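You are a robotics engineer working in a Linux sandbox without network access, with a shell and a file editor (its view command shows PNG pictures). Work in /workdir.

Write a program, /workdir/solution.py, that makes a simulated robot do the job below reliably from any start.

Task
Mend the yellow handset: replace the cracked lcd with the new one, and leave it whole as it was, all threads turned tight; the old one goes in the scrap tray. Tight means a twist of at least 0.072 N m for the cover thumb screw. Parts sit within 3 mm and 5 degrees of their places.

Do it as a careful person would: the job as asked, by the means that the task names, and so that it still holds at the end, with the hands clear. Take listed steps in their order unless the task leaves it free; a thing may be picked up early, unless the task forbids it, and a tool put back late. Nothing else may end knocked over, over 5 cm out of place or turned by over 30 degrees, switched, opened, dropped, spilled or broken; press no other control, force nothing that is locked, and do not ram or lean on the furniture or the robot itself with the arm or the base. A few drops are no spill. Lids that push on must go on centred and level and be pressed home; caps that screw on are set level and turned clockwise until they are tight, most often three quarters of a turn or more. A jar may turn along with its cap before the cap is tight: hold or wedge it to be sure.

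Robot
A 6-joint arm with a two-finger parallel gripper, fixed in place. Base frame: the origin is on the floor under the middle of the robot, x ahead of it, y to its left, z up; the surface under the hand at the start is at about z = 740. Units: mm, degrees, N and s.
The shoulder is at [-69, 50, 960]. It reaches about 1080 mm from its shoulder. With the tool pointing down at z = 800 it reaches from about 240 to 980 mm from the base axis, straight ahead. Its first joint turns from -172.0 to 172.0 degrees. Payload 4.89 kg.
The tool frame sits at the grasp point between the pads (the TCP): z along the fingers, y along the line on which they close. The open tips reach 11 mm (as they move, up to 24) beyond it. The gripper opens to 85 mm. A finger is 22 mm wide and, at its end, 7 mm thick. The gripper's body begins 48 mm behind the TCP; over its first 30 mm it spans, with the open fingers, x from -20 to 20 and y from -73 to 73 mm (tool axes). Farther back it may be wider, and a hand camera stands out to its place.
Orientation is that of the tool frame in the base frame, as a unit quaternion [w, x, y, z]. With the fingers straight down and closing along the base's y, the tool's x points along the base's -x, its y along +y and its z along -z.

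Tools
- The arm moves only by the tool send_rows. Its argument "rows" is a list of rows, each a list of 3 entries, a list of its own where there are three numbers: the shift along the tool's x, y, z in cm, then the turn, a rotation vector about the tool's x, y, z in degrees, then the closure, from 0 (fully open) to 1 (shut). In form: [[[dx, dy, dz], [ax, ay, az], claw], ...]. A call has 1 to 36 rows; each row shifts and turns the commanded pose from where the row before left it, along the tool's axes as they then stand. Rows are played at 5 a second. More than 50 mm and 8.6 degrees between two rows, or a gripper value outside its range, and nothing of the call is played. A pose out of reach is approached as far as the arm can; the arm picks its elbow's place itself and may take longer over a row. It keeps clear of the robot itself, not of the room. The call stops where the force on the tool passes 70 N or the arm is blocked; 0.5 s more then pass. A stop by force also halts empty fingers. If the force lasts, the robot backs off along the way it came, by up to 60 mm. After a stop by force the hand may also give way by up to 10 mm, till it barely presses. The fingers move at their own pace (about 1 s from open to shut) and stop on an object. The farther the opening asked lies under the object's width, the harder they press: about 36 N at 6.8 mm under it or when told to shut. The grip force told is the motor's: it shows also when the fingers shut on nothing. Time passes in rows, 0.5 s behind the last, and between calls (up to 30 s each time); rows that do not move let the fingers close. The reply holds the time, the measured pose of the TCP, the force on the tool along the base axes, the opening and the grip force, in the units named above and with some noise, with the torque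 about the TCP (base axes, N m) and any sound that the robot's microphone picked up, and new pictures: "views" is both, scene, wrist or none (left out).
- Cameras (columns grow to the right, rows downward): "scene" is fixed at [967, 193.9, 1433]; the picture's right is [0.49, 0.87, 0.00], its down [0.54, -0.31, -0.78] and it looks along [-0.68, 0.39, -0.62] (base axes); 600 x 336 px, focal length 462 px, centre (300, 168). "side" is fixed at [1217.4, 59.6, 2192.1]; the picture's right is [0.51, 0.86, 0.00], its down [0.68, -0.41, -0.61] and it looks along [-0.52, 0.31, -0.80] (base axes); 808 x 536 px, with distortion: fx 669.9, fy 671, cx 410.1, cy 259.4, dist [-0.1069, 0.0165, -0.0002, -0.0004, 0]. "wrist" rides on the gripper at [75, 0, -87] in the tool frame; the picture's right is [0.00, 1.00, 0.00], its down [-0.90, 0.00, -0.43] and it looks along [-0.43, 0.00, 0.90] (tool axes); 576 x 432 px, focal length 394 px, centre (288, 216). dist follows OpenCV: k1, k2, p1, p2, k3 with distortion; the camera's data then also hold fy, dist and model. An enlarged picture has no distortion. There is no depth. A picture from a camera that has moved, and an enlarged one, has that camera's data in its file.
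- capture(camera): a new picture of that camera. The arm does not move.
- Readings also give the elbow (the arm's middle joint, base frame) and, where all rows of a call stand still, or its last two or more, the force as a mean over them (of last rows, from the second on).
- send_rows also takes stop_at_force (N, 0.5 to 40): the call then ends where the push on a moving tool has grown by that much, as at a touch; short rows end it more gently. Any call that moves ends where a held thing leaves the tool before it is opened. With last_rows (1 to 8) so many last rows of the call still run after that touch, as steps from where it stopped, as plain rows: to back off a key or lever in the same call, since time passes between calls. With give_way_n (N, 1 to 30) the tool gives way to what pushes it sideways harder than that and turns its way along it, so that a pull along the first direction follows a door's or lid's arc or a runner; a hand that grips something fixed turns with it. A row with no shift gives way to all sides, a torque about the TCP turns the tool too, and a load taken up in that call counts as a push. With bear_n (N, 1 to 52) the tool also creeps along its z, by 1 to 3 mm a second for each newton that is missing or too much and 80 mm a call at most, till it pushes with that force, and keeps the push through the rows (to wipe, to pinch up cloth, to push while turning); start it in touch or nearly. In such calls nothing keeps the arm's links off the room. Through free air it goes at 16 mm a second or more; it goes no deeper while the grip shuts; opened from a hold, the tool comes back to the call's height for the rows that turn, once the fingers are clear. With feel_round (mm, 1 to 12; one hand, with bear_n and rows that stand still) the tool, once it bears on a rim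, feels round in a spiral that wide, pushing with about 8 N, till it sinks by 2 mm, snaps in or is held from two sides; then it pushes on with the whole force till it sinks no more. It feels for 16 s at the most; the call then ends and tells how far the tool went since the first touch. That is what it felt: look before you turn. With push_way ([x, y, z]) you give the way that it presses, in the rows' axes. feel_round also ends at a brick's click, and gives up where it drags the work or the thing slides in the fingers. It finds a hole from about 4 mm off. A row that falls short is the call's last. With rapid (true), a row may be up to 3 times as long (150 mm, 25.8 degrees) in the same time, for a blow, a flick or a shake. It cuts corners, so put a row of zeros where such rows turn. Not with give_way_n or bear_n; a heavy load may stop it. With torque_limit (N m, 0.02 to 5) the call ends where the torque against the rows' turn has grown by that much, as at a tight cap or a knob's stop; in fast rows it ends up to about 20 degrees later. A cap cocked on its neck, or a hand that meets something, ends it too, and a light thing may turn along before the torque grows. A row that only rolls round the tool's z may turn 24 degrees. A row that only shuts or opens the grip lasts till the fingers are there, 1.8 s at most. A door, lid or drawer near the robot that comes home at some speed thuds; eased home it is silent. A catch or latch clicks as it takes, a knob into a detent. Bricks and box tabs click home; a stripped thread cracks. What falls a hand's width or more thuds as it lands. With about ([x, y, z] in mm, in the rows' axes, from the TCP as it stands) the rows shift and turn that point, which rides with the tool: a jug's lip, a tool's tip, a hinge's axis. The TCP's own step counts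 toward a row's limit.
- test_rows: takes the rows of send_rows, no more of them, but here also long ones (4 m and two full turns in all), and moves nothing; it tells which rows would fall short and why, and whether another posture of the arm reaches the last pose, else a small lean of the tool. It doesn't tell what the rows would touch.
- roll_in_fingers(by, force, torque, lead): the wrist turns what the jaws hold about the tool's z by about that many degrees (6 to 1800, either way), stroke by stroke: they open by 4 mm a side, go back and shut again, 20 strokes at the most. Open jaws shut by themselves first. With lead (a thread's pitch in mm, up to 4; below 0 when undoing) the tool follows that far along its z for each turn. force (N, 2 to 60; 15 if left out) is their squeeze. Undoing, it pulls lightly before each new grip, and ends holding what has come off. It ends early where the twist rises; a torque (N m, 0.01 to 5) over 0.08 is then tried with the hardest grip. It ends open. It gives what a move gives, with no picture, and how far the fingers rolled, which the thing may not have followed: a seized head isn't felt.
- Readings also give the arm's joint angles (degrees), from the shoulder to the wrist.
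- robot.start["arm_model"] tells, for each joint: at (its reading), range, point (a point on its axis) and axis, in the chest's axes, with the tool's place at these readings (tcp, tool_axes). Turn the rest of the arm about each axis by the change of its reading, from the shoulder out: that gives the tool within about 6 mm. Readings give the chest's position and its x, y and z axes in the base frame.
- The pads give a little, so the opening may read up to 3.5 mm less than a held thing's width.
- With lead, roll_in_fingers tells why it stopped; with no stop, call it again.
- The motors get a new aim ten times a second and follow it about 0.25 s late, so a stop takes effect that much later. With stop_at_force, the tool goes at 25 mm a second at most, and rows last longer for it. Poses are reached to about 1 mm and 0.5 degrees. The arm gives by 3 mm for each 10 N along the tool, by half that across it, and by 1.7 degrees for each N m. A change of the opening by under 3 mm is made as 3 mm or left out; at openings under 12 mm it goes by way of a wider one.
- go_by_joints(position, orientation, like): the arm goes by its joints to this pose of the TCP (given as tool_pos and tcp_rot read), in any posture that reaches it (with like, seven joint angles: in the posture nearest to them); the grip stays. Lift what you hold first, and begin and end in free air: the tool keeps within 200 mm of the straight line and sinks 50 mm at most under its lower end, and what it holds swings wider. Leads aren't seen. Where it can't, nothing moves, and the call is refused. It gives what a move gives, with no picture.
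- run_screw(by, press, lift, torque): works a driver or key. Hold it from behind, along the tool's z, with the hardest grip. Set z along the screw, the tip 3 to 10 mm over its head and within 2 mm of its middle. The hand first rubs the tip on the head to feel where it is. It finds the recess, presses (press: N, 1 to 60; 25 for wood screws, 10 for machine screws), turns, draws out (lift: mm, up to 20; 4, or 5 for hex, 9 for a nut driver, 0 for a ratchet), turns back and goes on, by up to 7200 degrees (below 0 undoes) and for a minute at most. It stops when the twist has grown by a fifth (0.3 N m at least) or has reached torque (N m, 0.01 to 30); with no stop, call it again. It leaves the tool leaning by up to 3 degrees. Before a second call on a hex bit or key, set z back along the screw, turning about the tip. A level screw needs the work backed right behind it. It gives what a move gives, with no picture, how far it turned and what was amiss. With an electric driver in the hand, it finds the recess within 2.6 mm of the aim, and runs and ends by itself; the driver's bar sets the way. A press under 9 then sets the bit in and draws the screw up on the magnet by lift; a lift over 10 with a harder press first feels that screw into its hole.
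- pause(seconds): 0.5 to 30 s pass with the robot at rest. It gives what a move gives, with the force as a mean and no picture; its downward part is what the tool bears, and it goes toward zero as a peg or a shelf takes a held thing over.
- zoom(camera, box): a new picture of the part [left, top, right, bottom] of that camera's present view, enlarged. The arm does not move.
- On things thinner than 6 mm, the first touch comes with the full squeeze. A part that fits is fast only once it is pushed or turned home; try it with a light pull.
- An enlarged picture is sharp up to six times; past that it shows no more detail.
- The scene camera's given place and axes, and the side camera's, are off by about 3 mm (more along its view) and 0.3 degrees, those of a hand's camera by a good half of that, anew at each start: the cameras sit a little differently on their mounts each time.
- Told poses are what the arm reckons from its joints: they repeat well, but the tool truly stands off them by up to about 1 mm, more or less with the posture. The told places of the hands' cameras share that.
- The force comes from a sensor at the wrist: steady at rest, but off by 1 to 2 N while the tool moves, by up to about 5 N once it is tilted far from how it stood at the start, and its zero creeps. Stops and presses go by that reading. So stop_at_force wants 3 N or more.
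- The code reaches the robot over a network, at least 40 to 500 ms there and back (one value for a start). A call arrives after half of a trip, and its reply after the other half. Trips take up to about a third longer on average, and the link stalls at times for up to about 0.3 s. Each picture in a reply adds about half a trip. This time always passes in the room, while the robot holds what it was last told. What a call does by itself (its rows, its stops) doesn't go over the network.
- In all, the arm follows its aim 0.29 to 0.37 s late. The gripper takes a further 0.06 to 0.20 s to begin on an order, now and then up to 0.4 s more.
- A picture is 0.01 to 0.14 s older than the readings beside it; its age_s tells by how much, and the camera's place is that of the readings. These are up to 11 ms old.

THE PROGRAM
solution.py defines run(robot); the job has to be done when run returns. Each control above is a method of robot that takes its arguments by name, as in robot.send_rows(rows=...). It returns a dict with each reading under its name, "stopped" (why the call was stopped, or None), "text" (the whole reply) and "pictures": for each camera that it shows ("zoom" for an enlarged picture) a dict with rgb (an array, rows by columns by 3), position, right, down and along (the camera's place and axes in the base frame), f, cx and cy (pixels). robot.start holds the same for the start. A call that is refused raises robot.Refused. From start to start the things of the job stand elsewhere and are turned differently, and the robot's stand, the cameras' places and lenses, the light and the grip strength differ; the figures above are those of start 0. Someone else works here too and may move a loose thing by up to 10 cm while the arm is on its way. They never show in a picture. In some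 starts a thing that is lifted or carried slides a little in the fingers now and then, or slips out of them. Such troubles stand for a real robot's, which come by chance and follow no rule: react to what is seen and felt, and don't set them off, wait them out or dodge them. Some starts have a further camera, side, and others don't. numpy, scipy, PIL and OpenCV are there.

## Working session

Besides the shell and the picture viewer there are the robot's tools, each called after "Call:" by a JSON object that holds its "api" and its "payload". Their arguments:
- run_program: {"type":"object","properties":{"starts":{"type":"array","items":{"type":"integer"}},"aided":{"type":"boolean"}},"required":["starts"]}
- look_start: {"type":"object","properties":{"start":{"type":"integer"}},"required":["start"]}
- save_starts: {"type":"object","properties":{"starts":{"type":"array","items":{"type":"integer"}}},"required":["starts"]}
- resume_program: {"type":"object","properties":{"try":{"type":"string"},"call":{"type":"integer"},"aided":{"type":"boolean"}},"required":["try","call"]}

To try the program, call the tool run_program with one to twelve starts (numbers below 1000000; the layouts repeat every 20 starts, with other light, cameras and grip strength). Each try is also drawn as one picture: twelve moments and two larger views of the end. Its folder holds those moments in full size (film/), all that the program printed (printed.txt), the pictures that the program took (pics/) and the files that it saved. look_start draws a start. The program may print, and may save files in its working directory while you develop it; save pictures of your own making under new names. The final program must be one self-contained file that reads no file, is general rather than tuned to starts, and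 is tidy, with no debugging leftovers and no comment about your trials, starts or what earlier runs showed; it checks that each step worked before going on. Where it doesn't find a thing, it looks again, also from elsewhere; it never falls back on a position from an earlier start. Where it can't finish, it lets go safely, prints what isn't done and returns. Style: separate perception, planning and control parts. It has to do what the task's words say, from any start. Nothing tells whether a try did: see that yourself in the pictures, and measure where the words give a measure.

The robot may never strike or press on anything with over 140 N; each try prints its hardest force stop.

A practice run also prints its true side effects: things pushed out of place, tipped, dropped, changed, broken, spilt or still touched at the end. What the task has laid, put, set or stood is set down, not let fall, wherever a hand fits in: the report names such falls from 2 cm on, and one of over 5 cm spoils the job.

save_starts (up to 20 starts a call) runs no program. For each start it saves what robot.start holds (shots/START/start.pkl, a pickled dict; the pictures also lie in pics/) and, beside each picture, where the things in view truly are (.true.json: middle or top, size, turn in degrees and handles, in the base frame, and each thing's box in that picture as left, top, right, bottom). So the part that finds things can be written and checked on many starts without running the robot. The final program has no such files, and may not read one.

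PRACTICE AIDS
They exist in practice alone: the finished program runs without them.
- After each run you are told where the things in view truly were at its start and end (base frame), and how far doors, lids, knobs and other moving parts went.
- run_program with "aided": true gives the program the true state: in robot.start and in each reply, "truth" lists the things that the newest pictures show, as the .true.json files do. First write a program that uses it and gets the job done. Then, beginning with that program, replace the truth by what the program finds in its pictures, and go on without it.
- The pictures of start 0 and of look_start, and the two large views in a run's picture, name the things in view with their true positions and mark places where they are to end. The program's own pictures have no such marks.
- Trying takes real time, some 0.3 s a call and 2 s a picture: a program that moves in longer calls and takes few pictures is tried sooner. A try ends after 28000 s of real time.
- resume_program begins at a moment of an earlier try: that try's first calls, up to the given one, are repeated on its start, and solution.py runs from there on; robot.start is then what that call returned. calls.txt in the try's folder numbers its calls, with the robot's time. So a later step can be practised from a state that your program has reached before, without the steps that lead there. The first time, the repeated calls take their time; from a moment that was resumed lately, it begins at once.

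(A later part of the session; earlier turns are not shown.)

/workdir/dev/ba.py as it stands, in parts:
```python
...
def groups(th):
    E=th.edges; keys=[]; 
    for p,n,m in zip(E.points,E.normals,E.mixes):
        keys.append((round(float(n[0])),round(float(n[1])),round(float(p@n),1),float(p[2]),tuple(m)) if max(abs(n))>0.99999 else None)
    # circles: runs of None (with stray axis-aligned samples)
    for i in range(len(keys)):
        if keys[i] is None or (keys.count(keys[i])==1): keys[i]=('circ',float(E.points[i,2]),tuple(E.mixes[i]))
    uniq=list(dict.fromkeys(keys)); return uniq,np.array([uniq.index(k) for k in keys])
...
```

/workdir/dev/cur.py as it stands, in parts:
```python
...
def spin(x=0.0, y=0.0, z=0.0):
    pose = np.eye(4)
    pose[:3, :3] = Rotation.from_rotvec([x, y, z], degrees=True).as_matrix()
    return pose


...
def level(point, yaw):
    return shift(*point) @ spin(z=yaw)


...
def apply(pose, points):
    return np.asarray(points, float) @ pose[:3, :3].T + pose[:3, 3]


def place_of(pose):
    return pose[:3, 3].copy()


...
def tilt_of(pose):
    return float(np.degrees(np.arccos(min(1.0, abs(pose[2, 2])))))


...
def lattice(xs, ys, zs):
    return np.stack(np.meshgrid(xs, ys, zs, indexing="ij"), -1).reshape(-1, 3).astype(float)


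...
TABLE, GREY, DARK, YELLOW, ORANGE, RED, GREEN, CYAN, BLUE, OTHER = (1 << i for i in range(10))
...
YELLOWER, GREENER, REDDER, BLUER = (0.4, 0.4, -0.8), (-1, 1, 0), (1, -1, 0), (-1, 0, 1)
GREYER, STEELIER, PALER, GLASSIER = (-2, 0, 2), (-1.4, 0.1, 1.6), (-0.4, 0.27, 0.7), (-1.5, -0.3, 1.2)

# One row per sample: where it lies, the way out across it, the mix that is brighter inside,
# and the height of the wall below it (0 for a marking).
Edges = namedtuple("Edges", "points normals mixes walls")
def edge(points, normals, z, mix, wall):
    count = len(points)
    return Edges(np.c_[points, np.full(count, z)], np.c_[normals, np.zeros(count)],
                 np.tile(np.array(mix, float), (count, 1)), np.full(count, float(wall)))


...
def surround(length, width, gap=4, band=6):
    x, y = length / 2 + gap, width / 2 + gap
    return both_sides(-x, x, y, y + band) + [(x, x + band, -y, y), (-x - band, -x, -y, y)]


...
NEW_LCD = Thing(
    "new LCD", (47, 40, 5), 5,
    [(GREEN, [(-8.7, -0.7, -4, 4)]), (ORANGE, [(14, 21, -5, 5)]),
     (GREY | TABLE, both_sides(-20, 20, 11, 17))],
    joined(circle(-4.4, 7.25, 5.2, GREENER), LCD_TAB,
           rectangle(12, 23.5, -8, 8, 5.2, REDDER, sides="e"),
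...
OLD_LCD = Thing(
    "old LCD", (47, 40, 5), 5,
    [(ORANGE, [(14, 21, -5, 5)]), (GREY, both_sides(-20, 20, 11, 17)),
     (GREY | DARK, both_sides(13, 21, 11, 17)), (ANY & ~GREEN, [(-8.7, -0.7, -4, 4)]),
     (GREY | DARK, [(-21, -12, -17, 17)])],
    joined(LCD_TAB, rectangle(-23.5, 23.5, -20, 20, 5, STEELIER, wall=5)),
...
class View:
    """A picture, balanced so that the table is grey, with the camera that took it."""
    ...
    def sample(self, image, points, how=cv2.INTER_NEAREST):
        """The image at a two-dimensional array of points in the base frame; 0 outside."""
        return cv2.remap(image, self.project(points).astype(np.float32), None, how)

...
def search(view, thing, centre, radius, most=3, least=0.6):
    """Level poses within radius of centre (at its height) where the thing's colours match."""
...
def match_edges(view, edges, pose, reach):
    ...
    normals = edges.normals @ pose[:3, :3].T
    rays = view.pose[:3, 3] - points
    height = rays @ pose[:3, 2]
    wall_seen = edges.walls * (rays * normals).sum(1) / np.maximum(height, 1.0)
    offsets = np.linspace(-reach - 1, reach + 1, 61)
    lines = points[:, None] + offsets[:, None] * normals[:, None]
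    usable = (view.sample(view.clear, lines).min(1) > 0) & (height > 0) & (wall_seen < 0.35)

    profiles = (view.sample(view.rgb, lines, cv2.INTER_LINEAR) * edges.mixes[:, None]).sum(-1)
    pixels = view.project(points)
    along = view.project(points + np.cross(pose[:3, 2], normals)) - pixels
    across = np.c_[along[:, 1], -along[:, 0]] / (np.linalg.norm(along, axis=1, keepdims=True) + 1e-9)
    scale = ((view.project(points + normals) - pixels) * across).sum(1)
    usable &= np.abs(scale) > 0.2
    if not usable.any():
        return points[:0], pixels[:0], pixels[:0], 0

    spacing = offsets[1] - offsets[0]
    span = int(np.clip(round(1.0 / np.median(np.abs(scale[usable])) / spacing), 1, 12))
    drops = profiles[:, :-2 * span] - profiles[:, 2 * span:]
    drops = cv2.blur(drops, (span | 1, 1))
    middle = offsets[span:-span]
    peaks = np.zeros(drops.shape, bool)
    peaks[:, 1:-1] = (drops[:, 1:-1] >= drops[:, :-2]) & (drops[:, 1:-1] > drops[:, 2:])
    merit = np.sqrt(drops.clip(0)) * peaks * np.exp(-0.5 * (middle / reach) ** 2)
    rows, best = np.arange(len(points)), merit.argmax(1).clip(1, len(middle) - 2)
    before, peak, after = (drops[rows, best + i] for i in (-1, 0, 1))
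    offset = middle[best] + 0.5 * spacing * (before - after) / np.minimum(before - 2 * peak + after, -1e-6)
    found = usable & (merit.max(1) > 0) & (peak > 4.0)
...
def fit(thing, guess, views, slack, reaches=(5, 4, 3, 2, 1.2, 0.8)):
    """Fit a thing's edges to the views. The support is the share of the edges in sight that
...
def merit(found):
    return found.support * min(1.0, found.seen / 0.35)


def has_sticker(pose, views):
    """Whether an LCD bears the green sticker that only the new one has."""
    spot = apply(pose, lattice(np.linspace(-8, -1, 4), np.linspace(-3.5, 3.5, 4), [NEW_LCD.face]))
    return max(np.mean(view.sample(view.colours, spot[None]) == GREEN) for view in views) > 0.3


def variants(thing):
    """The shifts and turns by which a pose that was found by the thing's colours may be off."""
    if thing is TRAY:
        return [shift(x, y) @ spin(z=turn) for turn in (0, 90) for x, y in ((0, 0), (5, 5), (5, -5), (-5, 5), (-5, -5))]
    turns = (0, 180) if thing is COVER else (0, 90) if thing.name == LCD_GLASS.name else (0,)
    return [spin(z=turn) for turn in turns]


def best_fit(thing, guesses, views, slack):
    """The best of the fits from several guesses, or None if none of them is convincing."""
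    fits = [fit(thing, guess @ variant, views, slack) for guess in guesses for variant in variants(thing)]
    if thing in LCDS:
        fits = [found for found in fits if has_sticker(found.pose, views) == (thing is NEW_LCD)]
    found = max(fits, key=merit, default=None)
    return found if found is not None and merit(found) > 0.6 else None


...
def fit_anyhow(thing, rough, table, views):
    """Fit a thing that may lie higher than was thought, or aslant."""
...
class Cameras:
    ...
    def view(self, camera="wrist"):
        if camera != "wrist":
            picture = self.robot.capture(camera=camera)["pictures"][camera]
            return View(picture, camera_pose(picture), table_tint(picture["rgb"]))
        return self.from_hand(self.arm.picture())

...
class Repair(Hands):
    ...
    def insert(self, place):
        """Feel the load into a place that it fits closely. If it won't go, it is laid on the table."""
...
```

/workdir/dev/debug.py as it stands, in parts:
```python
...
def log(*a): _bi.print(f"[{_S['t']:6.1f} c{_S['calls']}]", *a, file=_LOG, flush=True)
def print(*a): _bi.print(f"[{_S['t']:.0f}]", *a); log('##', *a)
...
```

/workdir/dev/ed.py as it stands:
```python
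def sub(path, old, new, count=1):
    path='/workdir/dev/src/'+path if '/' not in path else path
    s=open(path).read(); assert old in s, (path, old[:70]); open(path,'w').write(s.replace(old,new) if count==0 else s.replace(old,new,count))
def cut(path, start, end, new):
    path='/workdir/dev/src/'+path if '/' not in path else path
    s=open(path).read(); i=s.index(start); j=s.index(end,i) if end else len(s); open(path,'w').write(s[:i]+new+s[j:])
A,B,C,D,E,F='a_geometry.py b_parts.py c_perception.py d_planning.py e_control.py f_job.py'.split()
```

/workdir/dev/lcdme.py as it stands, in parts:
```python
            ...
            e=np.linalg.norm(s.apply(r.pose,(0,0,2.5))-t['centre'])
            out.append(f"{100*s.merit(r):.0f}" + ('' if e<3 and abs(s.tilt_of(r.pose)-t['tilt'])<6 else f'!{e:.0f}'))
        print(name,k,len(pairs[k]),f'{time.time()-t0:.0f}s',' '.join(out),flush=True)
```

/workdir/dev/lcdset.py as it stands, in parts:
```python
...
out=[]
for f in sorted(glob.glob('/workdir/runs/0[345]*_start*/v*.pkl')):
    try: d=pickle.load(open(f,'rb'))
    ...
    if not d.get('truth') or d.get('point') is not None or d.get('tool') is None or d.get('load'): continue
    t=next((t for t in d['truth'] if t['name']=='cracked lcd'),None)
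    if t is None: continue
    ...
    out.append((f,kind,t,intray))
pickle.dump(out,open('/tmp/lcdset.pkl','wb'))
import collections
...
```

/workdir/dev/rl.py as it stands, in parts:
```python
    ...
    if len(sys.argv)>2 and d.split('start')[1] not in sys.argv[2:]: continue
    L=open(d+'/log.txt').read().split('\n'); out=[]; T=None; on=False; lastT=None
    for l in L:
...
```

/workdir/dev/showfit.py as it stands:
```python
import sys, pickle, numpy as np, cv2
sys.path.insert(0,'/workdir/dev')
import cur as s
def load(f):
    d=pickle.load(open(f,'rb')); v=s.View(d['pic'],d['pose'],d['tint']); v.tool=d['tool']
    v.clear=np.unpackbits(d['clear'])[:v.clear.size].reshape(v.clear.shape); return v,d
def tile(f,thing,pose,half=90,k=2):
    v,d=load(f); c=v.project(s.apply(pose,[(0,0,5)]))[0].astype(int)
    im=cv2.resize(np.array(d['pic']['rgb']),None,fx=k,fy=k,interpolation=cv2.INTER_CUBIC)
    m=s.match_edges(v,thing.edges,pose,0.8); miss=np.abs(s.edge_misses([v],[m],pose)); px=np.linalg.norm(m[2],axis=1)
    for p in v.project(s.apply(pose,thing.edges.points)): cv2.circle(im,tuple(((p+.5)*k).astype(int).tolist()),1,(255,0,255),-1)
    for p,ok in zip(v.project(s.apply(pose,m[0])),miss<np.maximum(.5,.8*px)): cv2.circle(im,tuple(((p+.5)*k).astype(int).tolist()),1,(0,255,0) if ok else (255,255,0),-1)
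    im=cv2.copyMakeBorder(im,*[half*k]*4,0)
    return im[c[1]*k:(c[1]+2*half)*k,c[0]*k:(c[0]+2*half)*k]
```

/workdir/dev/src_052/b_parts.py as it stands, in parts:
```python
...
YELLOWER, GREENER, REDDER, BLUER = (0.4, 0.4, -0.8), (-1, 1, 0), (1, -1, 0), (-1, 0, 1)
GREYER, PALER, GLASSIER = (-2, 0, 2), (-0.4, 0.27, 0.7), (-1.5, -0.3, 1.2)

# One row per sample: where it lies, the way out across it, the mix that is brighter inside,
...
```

View /workdir/dev/a.png

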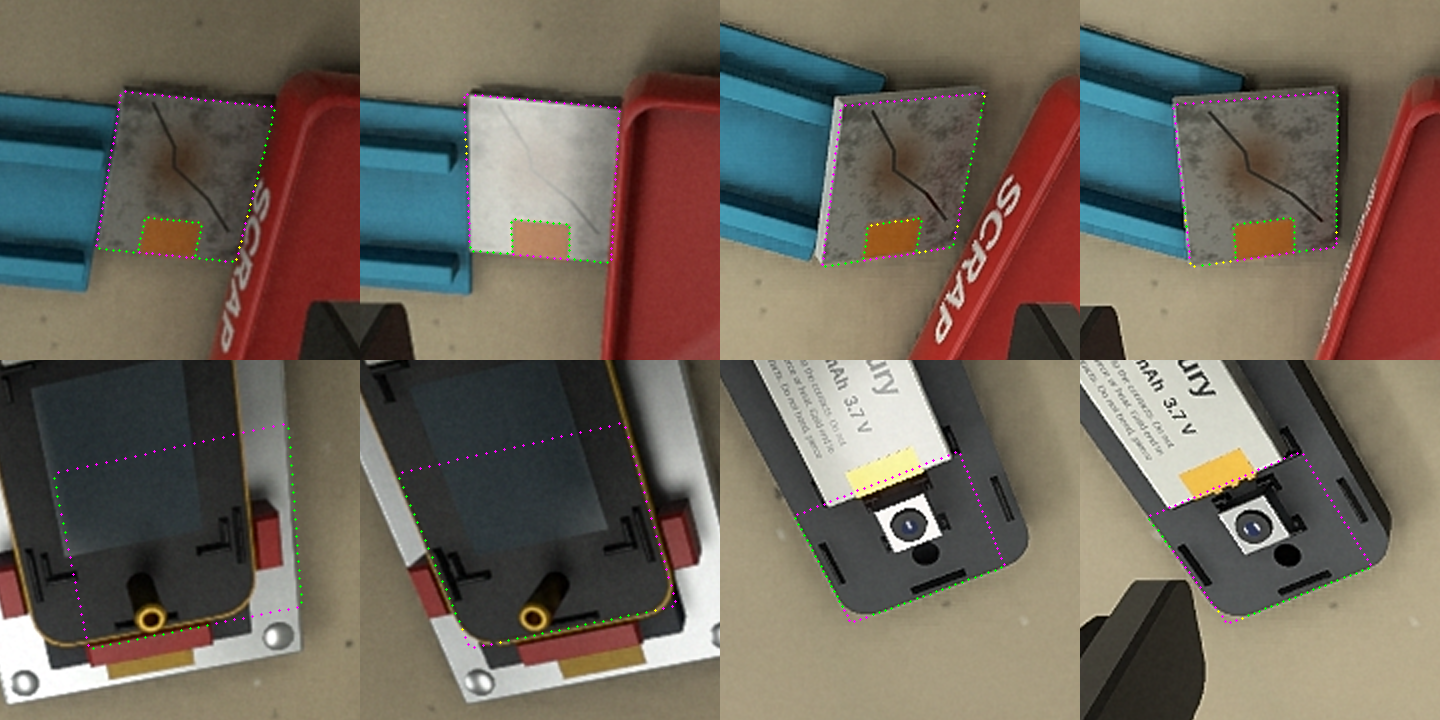

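```bash
cd /workdir && export OMP_NUM_THREADS=1 OPENBLAS_NUM_THREADS=1 && cp -r dev/src dev/src_054 && python - <<'P'
exec(open('/workdir/dev/ed.py').read())
sub(B,'''# One row per sample: where it lies, the way out across it, the mix that is brighter inside,
# and the height of the wall below it (0 for a marking).''','''# One row per sample: where it lies, the way out across it, two mixes of which one is brighter
# inside, and the height of the wall below it (0 for a marking).''')
sub(B,'''np.tile(np.array(mix, float), (count, 1)), np.full(count, float(wall)))''','''np.broadcast_to(mix, (count, 2, 3)), np.full(count, float(wall)))''')
sub(B,'''GREYER, STEELIER, PALER, GLASSIER = (-2, 0, 2), (-1.4, 0.1, 1.6), (-0.4, 0.27, 0.7), (-1.5, -0.3, 1.2)''',
 '''GREYER, PALER, GLASSIER = (-2, 0, 2), (-0.4, 0.27, 0.7), (-1.5, -0.3, 1.2)
STEELIER = ((-1.4, 0.1, 1.6), (1, 0, -0.3))     # against what is tan or red, and what is blue or dark''')
sub(C,'''    profiles = (view.sample(view.rgb, lines, cv2.INTER_LINEAR) * edges.mixes[:, None]).sum(-1)
''','''    profiles = view.sample(view.rgb, lines, cv2.INTER_LINEAR) @ edges.mixes.swapaxes(1, 2)
''')
sub(C,'''    drops = profiles[:, :-2 * span] - profiles[:, 2 * span:]
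''','''    drops = (profiles[:, :-2 * span] - profiles[:, 2 * span:]).max(-1)
''')
P
grep -n "mixes" dev/src/*.py; cat dev/src/[a-z]_*.py > dev/cur.py; cat dev/src_054/[a-z]_*.py > dev/prev.py
sed -i "s#runs/0\[345\]\*_start#runs/0[345]*_start#" dev/lcdset.py; python dev/lcdset.py
cat > dev/lcdm2.py <<'P'
# lcdm2.py MODULE true|glass|decoy KINDS N
import sys, time, pickle, collections, importlib, glob, re, numpy as np
sys.path.insert(0,'/workdir/dev'); s=importlib.import_module(sys.argv[1])
def load(f):
    d=pickle.load(open(f,'rb')); v=s.View(d['pic'],d['pose'],d['tint']); v.tool=d['tool']
    v.clear=np.unpackbits(d['clear'])[:v.clear.size].reshape(v.clear.shape); return v,d
def lenient(thing, guesses, views, slack):
    fits=[s.fit(thing,g@x,views,slack) for g in guesses for x in s.variants(thing)]
    if thing in s.LCDS: fits=[f for f in fits if s.has_sticker(f.pose,views)==(thing is s.NEW_LCD)]
    return max(fits,key=s.merit,default=None)
s.best_fit=lenient
def measure(thing,guess,views,table,n):
    rs=[]
    for rough in [p for v in views for p in s.search(v,thing,s.place_of(guess),130,least=0.4)][:n]:
        r=s.fit_anyhow(thing,rough,table,views)
        if r is not None: rs.append(r)
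        if r is not None and s.merit(r)>0.8: break
    return max(rs,key=s.merit,default=None)
mode=sys.argv[2]; N=int(sys.argv[4])
if mode!='decoy':
    S=pickle.load(open('/tmp/lcdset.pkl','rb')); idx={f:t for f,k,t,_ in S}; groups=collections.defaultdict(list); pairs=collections.defaultdict(list)
    for f,k,t,_ in S[::-1]:
        if f[-8]!='v': continue
        g=f[:-7]+f'{int(f[-7:-4])+1:03d}.pkl'
        if g in idx and idx[g]['centre']==t['centre']: groups['up' if t['tilt']>90 else k,f.split('/')[3],tuple(t['centre'])].append((f,g,t))
    for (k,run,c),L in groups.items():
        if k not in sys.argv[3].split(',') or len(pairs[k])>=N: continue
        pairs[k]+=[(f,g,t) for f,g,t in L[:8] if abs(np.linalg.norm(pickle.load(open(f,'rb'))['tool'][:3,3]-pickle.load(open(g,'rb'))['tool'][:3,3])-80)<3][:3 if k=='up' else 2 if k in('tilt','table') else 1]
    for k,L in pairs.items():
        out=[]; t0=time.time()
        for f,g,t in L[:N]:
            (v1,d),(v2,_)=load(f),load(g); table=d['handset'][2,3]
            r=measure(s.OLD_LCD if mode=='true' else s.OLD_LCD.reverse,s.level((*t['centre'][:2],table),t['yaw']),[v1,v2],table,2)
            if r is None: out.append('--'); continue
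            e=np.linalg.norm(s.apply(r.pose,(0,0,2.5))-t['centre']); m=s.merit(r)
            out.append(f"{100*m:.0f}"+('' if e<3 and abs(s.tilt_of(r.pose)-min(t['tilt'],180-t['tilt']))<6 else f'!{e:.0f}')+(f"<{f.split('/',3)[3][:-4]}>" if m<0.7 or e>3 else ''))
        print(sys.argv[1],mode,k,f'{time.time()-t0:.0f}s',' '.join(out),flush=True)
else:
    for name in sys.argv[3].split(','):
        th=s.OLD_LCD.reverse if name[0]=='G' else s.OLD_LCD; out=[]; t0=time.time()
        for run in sorted(glob.glob('/workdir/runs/051_start*'))[:N]:
            txt=open(run+'/log.txt').read(); m=re.findall(r"fit %s \['(v\d+)', '(v\d+)'\] \[(.*?)\]"%name[1:].replace('_',' '),txt)
            if not m: continue
            a,b,p=m[len(m)//2]; (v1,d),(v2,_)=load(f'{run}/{a}.pkl'),load(f'{run}/{b}.pkl'); table=d['handset'][2,3]
            r=measure(th,s.level((*np.array(p.split(),float)[:2],table),0),[v1,v2],table,2)
            old=next((t for t in d['truth'] if t['name']=='cracked lcd'),None)
            out.append('--' if r is None else f"{100*s.merit(r):.0f}"+('t' if old and np.linalg.norm(s.apply(r.pose,(0,0,2.5))-old['centre'])<5 else ''))
        print(sys.argv[1],name,f'{time.time()-t0:.0f}s',' '.join(out),flush=True)
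P
(timeout 480 python dev/lcdm2.py cur true table,tilt,rim,pocket,other 36 > /tmp/a.txt 2>&1 & (timeout 100 python dev/lcdm2.py cur glass up 20; timeout 380 python dev/lcdm2.py cur decoy Ochassis,Omain_board,Onew_LCD,Oscrew_stand 8) > /tmp/b.txt 2>&1; wait); cat /tmp/a.txt /tmp/b.txt
```

```text
dev/src/b_parts.py:15:# One row per sample: where it lies, the way out across it, two mixes of which one is brighter
dev/src/b_parts.py:17:Edges = namedtuple("Edges", "points normals mixes walls")
dev/src/c_perception.py:153:    profiles = view.sample(view.rgb, lines, cv2.INTER_LINEAR) @ edges.mixes.swapaxes(1, 2)
Counter({'tray': 1488, 'tilt': 369, 'pocket': 253, 'rim': 238, 'table': 57, 'other': 8})
Counter({'054_start112': 12, '054_start116': 10, '040_start103': 8, '039_start106': 6, '054_start108': 5, '054_start115': 5, '054_start118': 5, '054_start119': 5, '054_start111': 3, '054_start114': 3, '054_start117': 3})
cur true tilt 120s 97 94 95 84 72 96 99 85 97 91 80 100 100 82 86 78 84 81 76 74 77 100 100 99 99 100 97 100 99 98 100 97 98 100 97 89
cur true pocket 45s 100 100 98 100 98 100 98 100 100 100 100 100 100 100 97 100 100 100 97 100 99 100 100 100 100 100 100 100 99 100 100 100 100 100 100 100
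cur true rim 16s 98 96 96 98 99 80 98 91 92 90 91 97 99 92 90
cur true table 42s 97 96 83 86 94 99 95 98 96 92 86 96 93 78 97 92 79 96 96
cur true other 3s 100 89
cur glass up 44s 60!92<040_start111/v094> 100 99 72!131<039_start110/v077>
cur Ochassis 102s 59 62 60 58 59 62 56 55
cur Omain_board 81s 62 73 71 71 67 67 71 71
cur Onew_LCD 86s 56 36 56 55 45 38 48 39
cur Oscrew_stand 69s 58 53 53 67 47 50 100t 56
```

```bash
cd /workdir && export OMP_NUM_THREADS=1 OPENBLAS_NUM_THREADS=1 && python - <<'P'
exec(open('/workdir/dev/ed.py').read())
cut(C,'def has_sticker(pose, views):','def variants(thing):','''def bears_marks(lcd, pose, views):
    """The new LCD is told by its green sticker, the old one by an orange tab without a sticker."""
    def shows(colour, x):
        spot = apply(pose, lattice(x + np.linspace(-3.5, 3.5, 4), np.linspace(-3.5, 3.5, 4), [lcd.face]))
        return max(np.mean(view.sample(view.colours, spot[None]) == colour) for view in views) > 0.3
    return shows(GREEN, -4.5) if lcd is NEW_LCD else shows(ORANGE, 17.5) and not shows(GREEN, -4.5)


''')
sub(C,'has_sticker(found.pose, views) == (thing is NEW_LCD)]','bears_marks(thing, found.pose, views)]')
P
cat dev/src/[a-z]_*.py > dev/cur.py
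sed -i 's/s.has_sticker(f.pose,views)==(thing is s.NEW_LCD)/s.bears_marks(thing,f.pose,views)/' dev/lcdm2.py
(timeout 520 python dev/lcdm2.py cur decoy Ochassis,Omain_board,Oscrew_stand,Oback_cover 10 > /tmp/a.txt 2>&1 & timeout 520 python dev/lcdm2.py cur decoy Gchassis,Gback_cover,Gold_LCD 7 > /tmp/b.txt 2>&1; wait); cat /tmp/a.txt /tmp/b.txt
python - <<'P'
import glob,re,numpy as np
for f in sorted(glob.glob('/workdir/runs/0[345]*/log.txt')):
    best=0; out=[]
    for l in open(f):
        if '> locate' in l: fits=[]
        m=re.search(r'fit upturned LCD .*?\] \[(.*?)\].*sup (\S+) seen (\S+)',l)
        if m: fits.append((np.array(m.group(1).split(),float),float(m.group(2))*min(1,float(m.group(3))/.35)))
        m=re.search(r'< locate upturned LCD \[(.*?)\].*truth \[(.*?)\] y\S+ t(\d+)',l)
        if m:
            p=np.array(m.group(1).split(),float); t=np.array(m.group(2).split(','),float)
            sc=max([q for x,q in fits if np.linalg.norm(x-p)<2] or [0])
            out.append(f"{100*sc:.0f}{'T' if np.linalg.norm(p-t)<7 else 'f'}{m.group(3) if np.linalg.norm(p-t)<7 else ''}")
    if out: print(f.split('/')[3],' '.join(out))
P
```

```text
cur Ochassis 185s -- -- 28 -- -- -- -- -- -- --
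cur Omain_board 199s -- -- -- -- 0 -- -- -- -- --
cur Gchassis 78s 88 87 88 72 88 88 70
cur Gback_cover 118s 93 93 84 93 62 82 93
cur Gold_LCD 54s 86 89 87 81 75t -- 96
041_start107 100T164
042_start107 100T164 93T180
053_start104 80T28
053_start108 64f 77f 82f 83f 86f 80f 64f 74f 80f 77f 79f 78f
054_start112 68f 80f 70f
054_start113 67f
```

```bash
cd /workdir && export OMP_NUM_THREADS=1 OPENBLAS_NUM_THREADS=1 && cat > dev/glass.py <<'P'
import sys,glob,re; sys.path.insert(0,'/workdir/dev')
from showfit import *
def share(colours,rects,pose,views):
    pts=np.concatenate([s.lattice(np.linspace(x0,x1,8),np.linspace(y0,y1,8),[5]) for x0,x1,y0,y1 in rects])
    return [round(float(np.mean(v.sample(v.colours,s.apply(pose,pts)[None])&colours>0)),2) for v in views]
for f in sorted(glob.glob('/workdir/runs/0[345]*/log.txt')):
    run=f[:-8]; done=[]
    for l in open(f):
        m=re.search(r"fit upturned LCD \['(v\d+)', '(v\d+)'\] \[(.*?)\] y(\S+) t(\S+),(\S+) sup (\S+) seen (\S+)",l)
        if not m or float(m.group(7))<0.6: continue
        p=np.array(m.group(3).split(),float)
        if any(a==m.group(1) and np.linalg.norm(p-q)<12 for a,q in done) or len(done)>22: continue
        done.append((m.group(1),p))
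        try: (v1,d),(v2,_)=load(f'{run}/{m.group(1)}.pkl'),load(f'{run}/{m.group(2)}.pkl')
        except FileNotFoundError: continue
        pose=s.level(p,float(m.group(4)))@s.spin(float(m.group(5)),float(m.group(6)))
        t=next((t for t in d['truth'] or [] if 'lcd' in t['name'] and np.linalg.norm(p-t['centre'])<8),None)
        print(run.split('/')[-1],m.group(1),'TRUE%d'%t['tilt'] if t else 'false',m.group(7),'out',share(s.ANY&~(s.DARK|s.YELLOW),s.surround(47,40),pose,[v1,v2]),'in',share(s.DARK|s.GREY,[(-21,21,-18,18)],pose,[v1,v2]))
P
python dev/glass.py
```

```text
040_start104 v090 false 0.69 out [0.56, 0.39] in [0.94, 0.97]
040_start104 v090 false 0.61 out [0.52, 0.38] in [0.95, 0.94]
040_start105 v094 false 0.65 out [0.67, 0.55] in [0.95, 0.94]
040_start105 v094 false 0.83 out [0.5, 0.5] in [1.0, 1.0]
040_start105 v094 false 0.63 out [0.61, 0.48] in [0.91, 0.95]
040_start106 v114 TRUE180 1.00 out [1.0, 1.0] in [1.0, 1.0]
040_start106 v114 false 0.61 out [1.0, 0.58] in [0.77, 0.33]
040_start106 v114 false 0.61 out [0.68, 1.0] in [0.05, 0.75]
040_start107 v100 TRUE164 0.98 out [0.76, 0.76] in [0.98, 1.0]
040_start107 v100 false 0.75 out [0.84, 0.79] in [0.88, 0.86]
040_start111 v094 TRUE180 0.89 out [1.0, 1.0] in [1.0, 1.0]
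040_start111 v094 false 0.73 out [0.98, 0.99] in [0.88, 0.77]
041_start107 v100 TRUE164 1.00 out [0.75, 0.75] in [1.0, 1.0]
041_start107 v100 false 0.68 out [0.86, 0.81] in [0.86, 0.86]
042_start107 v100 TRUE164 1.00 out [0.76, 0.75] in [1.0, 1.0]
042_start107 v100 false 0.67 out [0.86, 0.81] in [0.86, 0.86]
042_start107 v100 false 0.60 out [0.51, 0.6] in [0.91, 0.92]
042_start107 v105 TRUE180 0.93 out [1.0, 1.0] in [1.0, 1.0]
053_start104 v134 false 0.68 out [0.98, 0.9] in [0.56, 0.58]
053_start105 v223 false 0.60 out [0.94, 0.93] in [0.88, 0.86]
053_start108 v231 false 0.60 out [0.7, 0.86] in [0.7, 0.72]
053_start108 v235 false 0.64 out [0.79, 0.84] in [0.52, 0.58]
053_start108 v250 false 0.64 out [0.83, 0.87] in [0.53, 0.53]
053_start108 v355 false 0.61 out [0.69, 0.87] in [0.97, 0.94]
053_start108 v357 false 0.66 out [0.79, 0.91] in [0.94, 0.92]
053_start108 v357 false 0.70 out [0.75, 0.57] in [1.0, 0.98]
053_start108 v357 false 0.70 out [0.64, 0.79] in [0.94, 0.95]
053_start108 v357 false 0.72 out [0.57, 0.86] in [0.91, 0.97]
053_start108 v357 false 0.77 out [0.68, 0.84] in [0.78, 0.84]
053_start108 v373 false 0.72 out [0.4, 0.54] in [1.0, 1.0]
053_start108 v373 false 0.66 out [0.52, 0.6] in [0.94, 0.94]
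053_start108 v373 false 0.66 out [0.54, 0.7] in [1.0, 1.0]
053_start108 v388 false 0.83 out [0.55, 0.5] in [1.0, 1.0]
053_start108 v403 false 0.79 out [0.53, 0.49] in [1.0, 1.0]
053_start108 v405 false 0.68 out [0.5, 0.53] in [1.0, 0.94]
053_start108 v405 false 0.60 out [0.31, 0.49] in [1.0, 1.0]
053_start108 v405 false 0.76 out [0.48, 0.6] in [1.0, 1.0]
053_start108 v405 false 0.61 out [0.52, 0.6] in [0.92, 0.97]
053_start108 v405 false 0.65 out [0.48, 0.59] in [1.0, 0.98]
053_start108 v405 false 0.66 out [0.35, 0.52] in [1.0, 1.0]
053_start108 v405 false 0.74 out [0.66, 0.8] in [1.0, 1.0]
053_start108 v421 false 0.73 out [0.48, 0.5] in [1.0, 1.0]
053_start108 v421 false 0.79 out [0.67, 0.7] in [1.0, 1.0]
054_start112 v050 false 0.65 out [0.48, 0.5] in [0.95, 0.95]
054_start112 v050 false 0.60 out [0.64, 0.72] in [0.94, 0.89]
054_start112 v050 false 0.68 out [0.62, 0.75] in [0.86, 0.92]
054_start112 v065 false 0.63 out [0.71, 0.53] in [0.94, 0.95]
054_start112 v067 false 0.64 out [0.52, 0.46] in [1.0, 1.0]
054_start112 v067 false 0.68 out [0.57, 0.45] in [1.0, 1.0]
054_start112 v067 false 0.67 out [0.62, 0.54] in [0.91, 0.95]
054_start112 v067 false 0.70 out [0.71, 0.57] in [1.0, 1.0]
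054_start112 v067 false 0.60 out [0.57, 0.54] in [0.97, 1.0]
054_start112 v067 false 0.61 out [0.54, 0.5] in [1.0, 1.0]
054_start112 v067 false 0.68 out [0.52, 0.51] in [0.97, 1.0]
054_start112 v067 false 0.73 out [0.82, 0.61] in [1.0, 1.0]
054_start112 v085 false 0.70 out [0.76, 0.86] in [0.88, 0.84]
054_start112 v085 false 0.60 out [0.72, 0.77] in [0.89, 0.91]
054_start113 v047 false 0.67 out [0.77, 0.52] in [0.92, 0.95]
054_start113 v047 false 0.62 out [0.81, 0.34] in [0.97, 0.78]
054_start113 v047 false 0.65 out [0.93, 0.57] in [0.94, 0.42]
```

```bash
cd /workdir; ls dev dev/src; wc -l dev/src/*; diff -r dev/src_052 dev/src
```

```text
dev:
a.png
b.png
ba.py
ba2.py
base.py
build.sh
col.py
collect.py
cur.py
debug.py
e1.py
ed.py
glass.py
hs.png
il.py
lcdcol.py
lcdev.py
lcdhi.py
lcdm2.py
lcdme.py
lcdset.py
lcdst.py
leaf.png
lg.sh
m_scene0.png
m_scene1.png
m_wrist0.png
m_wrist1.png
margins.py
mont.py
mresume.sh
ortho.py
prev.py
pt.py
resume.sh
rl.py
screwp.py
showfit.py
sl.sh
solution_052.py
src
src_017
src_021
src_024
src_025
src_026
src_032
src_037
src_039
src_050
src_051
src_052
src_054
t1.py
t10.py
t11.py
t12.py
t13.py
t2.py
t3.py
t4.py
t5.py
t6.py
t7.py
t8.py
t9.py
x_drop.py
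x_flat.py
x_rim.py

dev/src:
a_geometry.py
b_parts.py
c_perception.py
d_planning.py
e_control.py
f_job.py
   110 dev/src/a_geometry.py
   228 dev/src/b_parts.py
   416 dev/src/c_perception.py
   460 dev/src/d_planning.py
   181 dev/src/e_control.py
   718 dev/src/f_job.py
  2113 total
diff -r dev/src_052/b_parts.py dev/src/b_parts.py
12a13
> STEELIER = ((-1.4, 0.1, 1.6), (1, 0, -0.3))     # against what is tan or red, and what is blue or dark
14,15c15,16
< # One row per sample: where it lies, the way out across it, the mix that is brighter inside,
< # and the height of the wall below it (0 for a marking).
---
> # One row per sample: where it lies, the way out across it, two mixes of which one is brighter
> # inside, and the height of the wall below it (0 for a marking).
22c23
<                  np.tile(np.array(mix, float), (count, 1)), np.full(count, float(wall)))
---
>                  np.broadcast_to(mix, (count, 2, 3)), np.full(count, float(wall)))
141,144c142,145
<     [(ORANGE, [(14, 21, -5, 5)]), (GREY | TABLE, both_sides(-20, 20, 11, 17)),
<      (GREY | TABLE, both_sides(13, 21, 11, 17)), (ANY & ~GREEN, [(-8.7, -0.7, -4, 4)]),
<      (GREY | TABLE | DARK, [(-21, -12, -17, 17)])],
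<     joined(LCD_TAB, rectangle(-23.5, 23.5, -20, 20, 5, PALER, wall=5)),
---
>     [(ORANGE, [(14, 21, -5, 5)]), (GREY, both_sides(-20, 20, 11, 17)),
>      (GREY | DARK, both_sides(13, 21, 11, 17)), (ANY & ~GREEN, [(-8.7, -0.7, -4, 4)]),
>      (GREY | DARK, [(-21, -12, -17, 17)])],
>     joined(LCD_TAB, rectangle(-23.5, 23.5, -20, 20, 5, STEELIER, wall=5)),
diff -r dev/src_052/c_perception.py dev/src/c_perception.py
153c153
<     profiles = (view.sample(view.rgb, lines, cv2.INTER_LINEAR) * edges.mixes[:, None]).sum(-1)
---
>     profiles = view.sample(view.rgb, lines, cv2.INTER_LINEAR) @ edges.mixes.swapaxes(1, 2)
164c164
<     drops = profiles[:, :-2 * span] - profiles[:, 2 * span:]
---
>     drops = (profiles[:, :-2 * span] - profiles[:, 2 * span:]).max(-1)
227,230c227,232
< def has_sticker(pose, views):
<     """Whether an LCD bears the green sticker that only the new one has."""
<     spot = apply(pose, lattice(np.linspace(-8, -1, 4), np.linspace(-3.5, 3.5, 4), [NEW_LCD.face]))
<     return max(np.mean(view.sample(view.colours, spot[None]) == GREEN) for view in views) > 0.3
---
> def bears_marks(lcd, pose, views):
>     """The new LCD is told by its green sticker, the old one by an orange tab without a sticker."""
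>     def shows(colour, x):
>         spot = apply(pose, lattice(x + np.linspace(-3.5, 3.5, 4), np.linspace(-3.5, 3.5, 4), [lcd.face]))
>         return max(np.mean(view.sample(view.colours, spot[None]) == colour) for view in views) > 0.3
>     return shows(GREEN, -4.5) if lcd is NEW_LCD else shows(ORANGE, 17.5) and not shows(GREEN, -4.5)
245c247
<         fits = [found for found in fits if has_sticker(found.pose, views) == (thing is NEW_LCD)]
---
>         fits = [found for found in fits if bears_marks(thing, found.pose, views)]
diff -r dev/src_052/d_planning.py dev/src/d_planning.py
447c447
<         raise Failure("there is no place in the scrap tray that the hand can reach")
---
>         raise Setback("with this grip the hand reaches no place in the scrap tray")
diff -r dev/src_052/f_job.py dev/src/f_job.py
388a389,393
>     def scrapped(self, lcd):
>         """Whether the old LCD is in the tray: flat, or leaning where the fingers cannot get at it."""
>         pose = self.bench.poses[lcd]
>         return self.bench.in_tray(pose) and (tilt_of(pose) < 10 or self.grip_on(lcd) is None)
> 
392c397
<         if self.bench.in_tray(self.bench.poses[lcd]):
---
>         if self.scrapped(lcd):
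397,398c402,403
<         if not self.bench.in_tray(self.bench.poses[self.locate(OLD_LCD)]):
<             raise Setback("the old LCD is not in the tray")
---
>         if not self.scrapped(self.locate(OLD_LCD)):
>             raise Setback("the old LCD does not lie in the tray")
680a686
>         self.fumbles = 0
```

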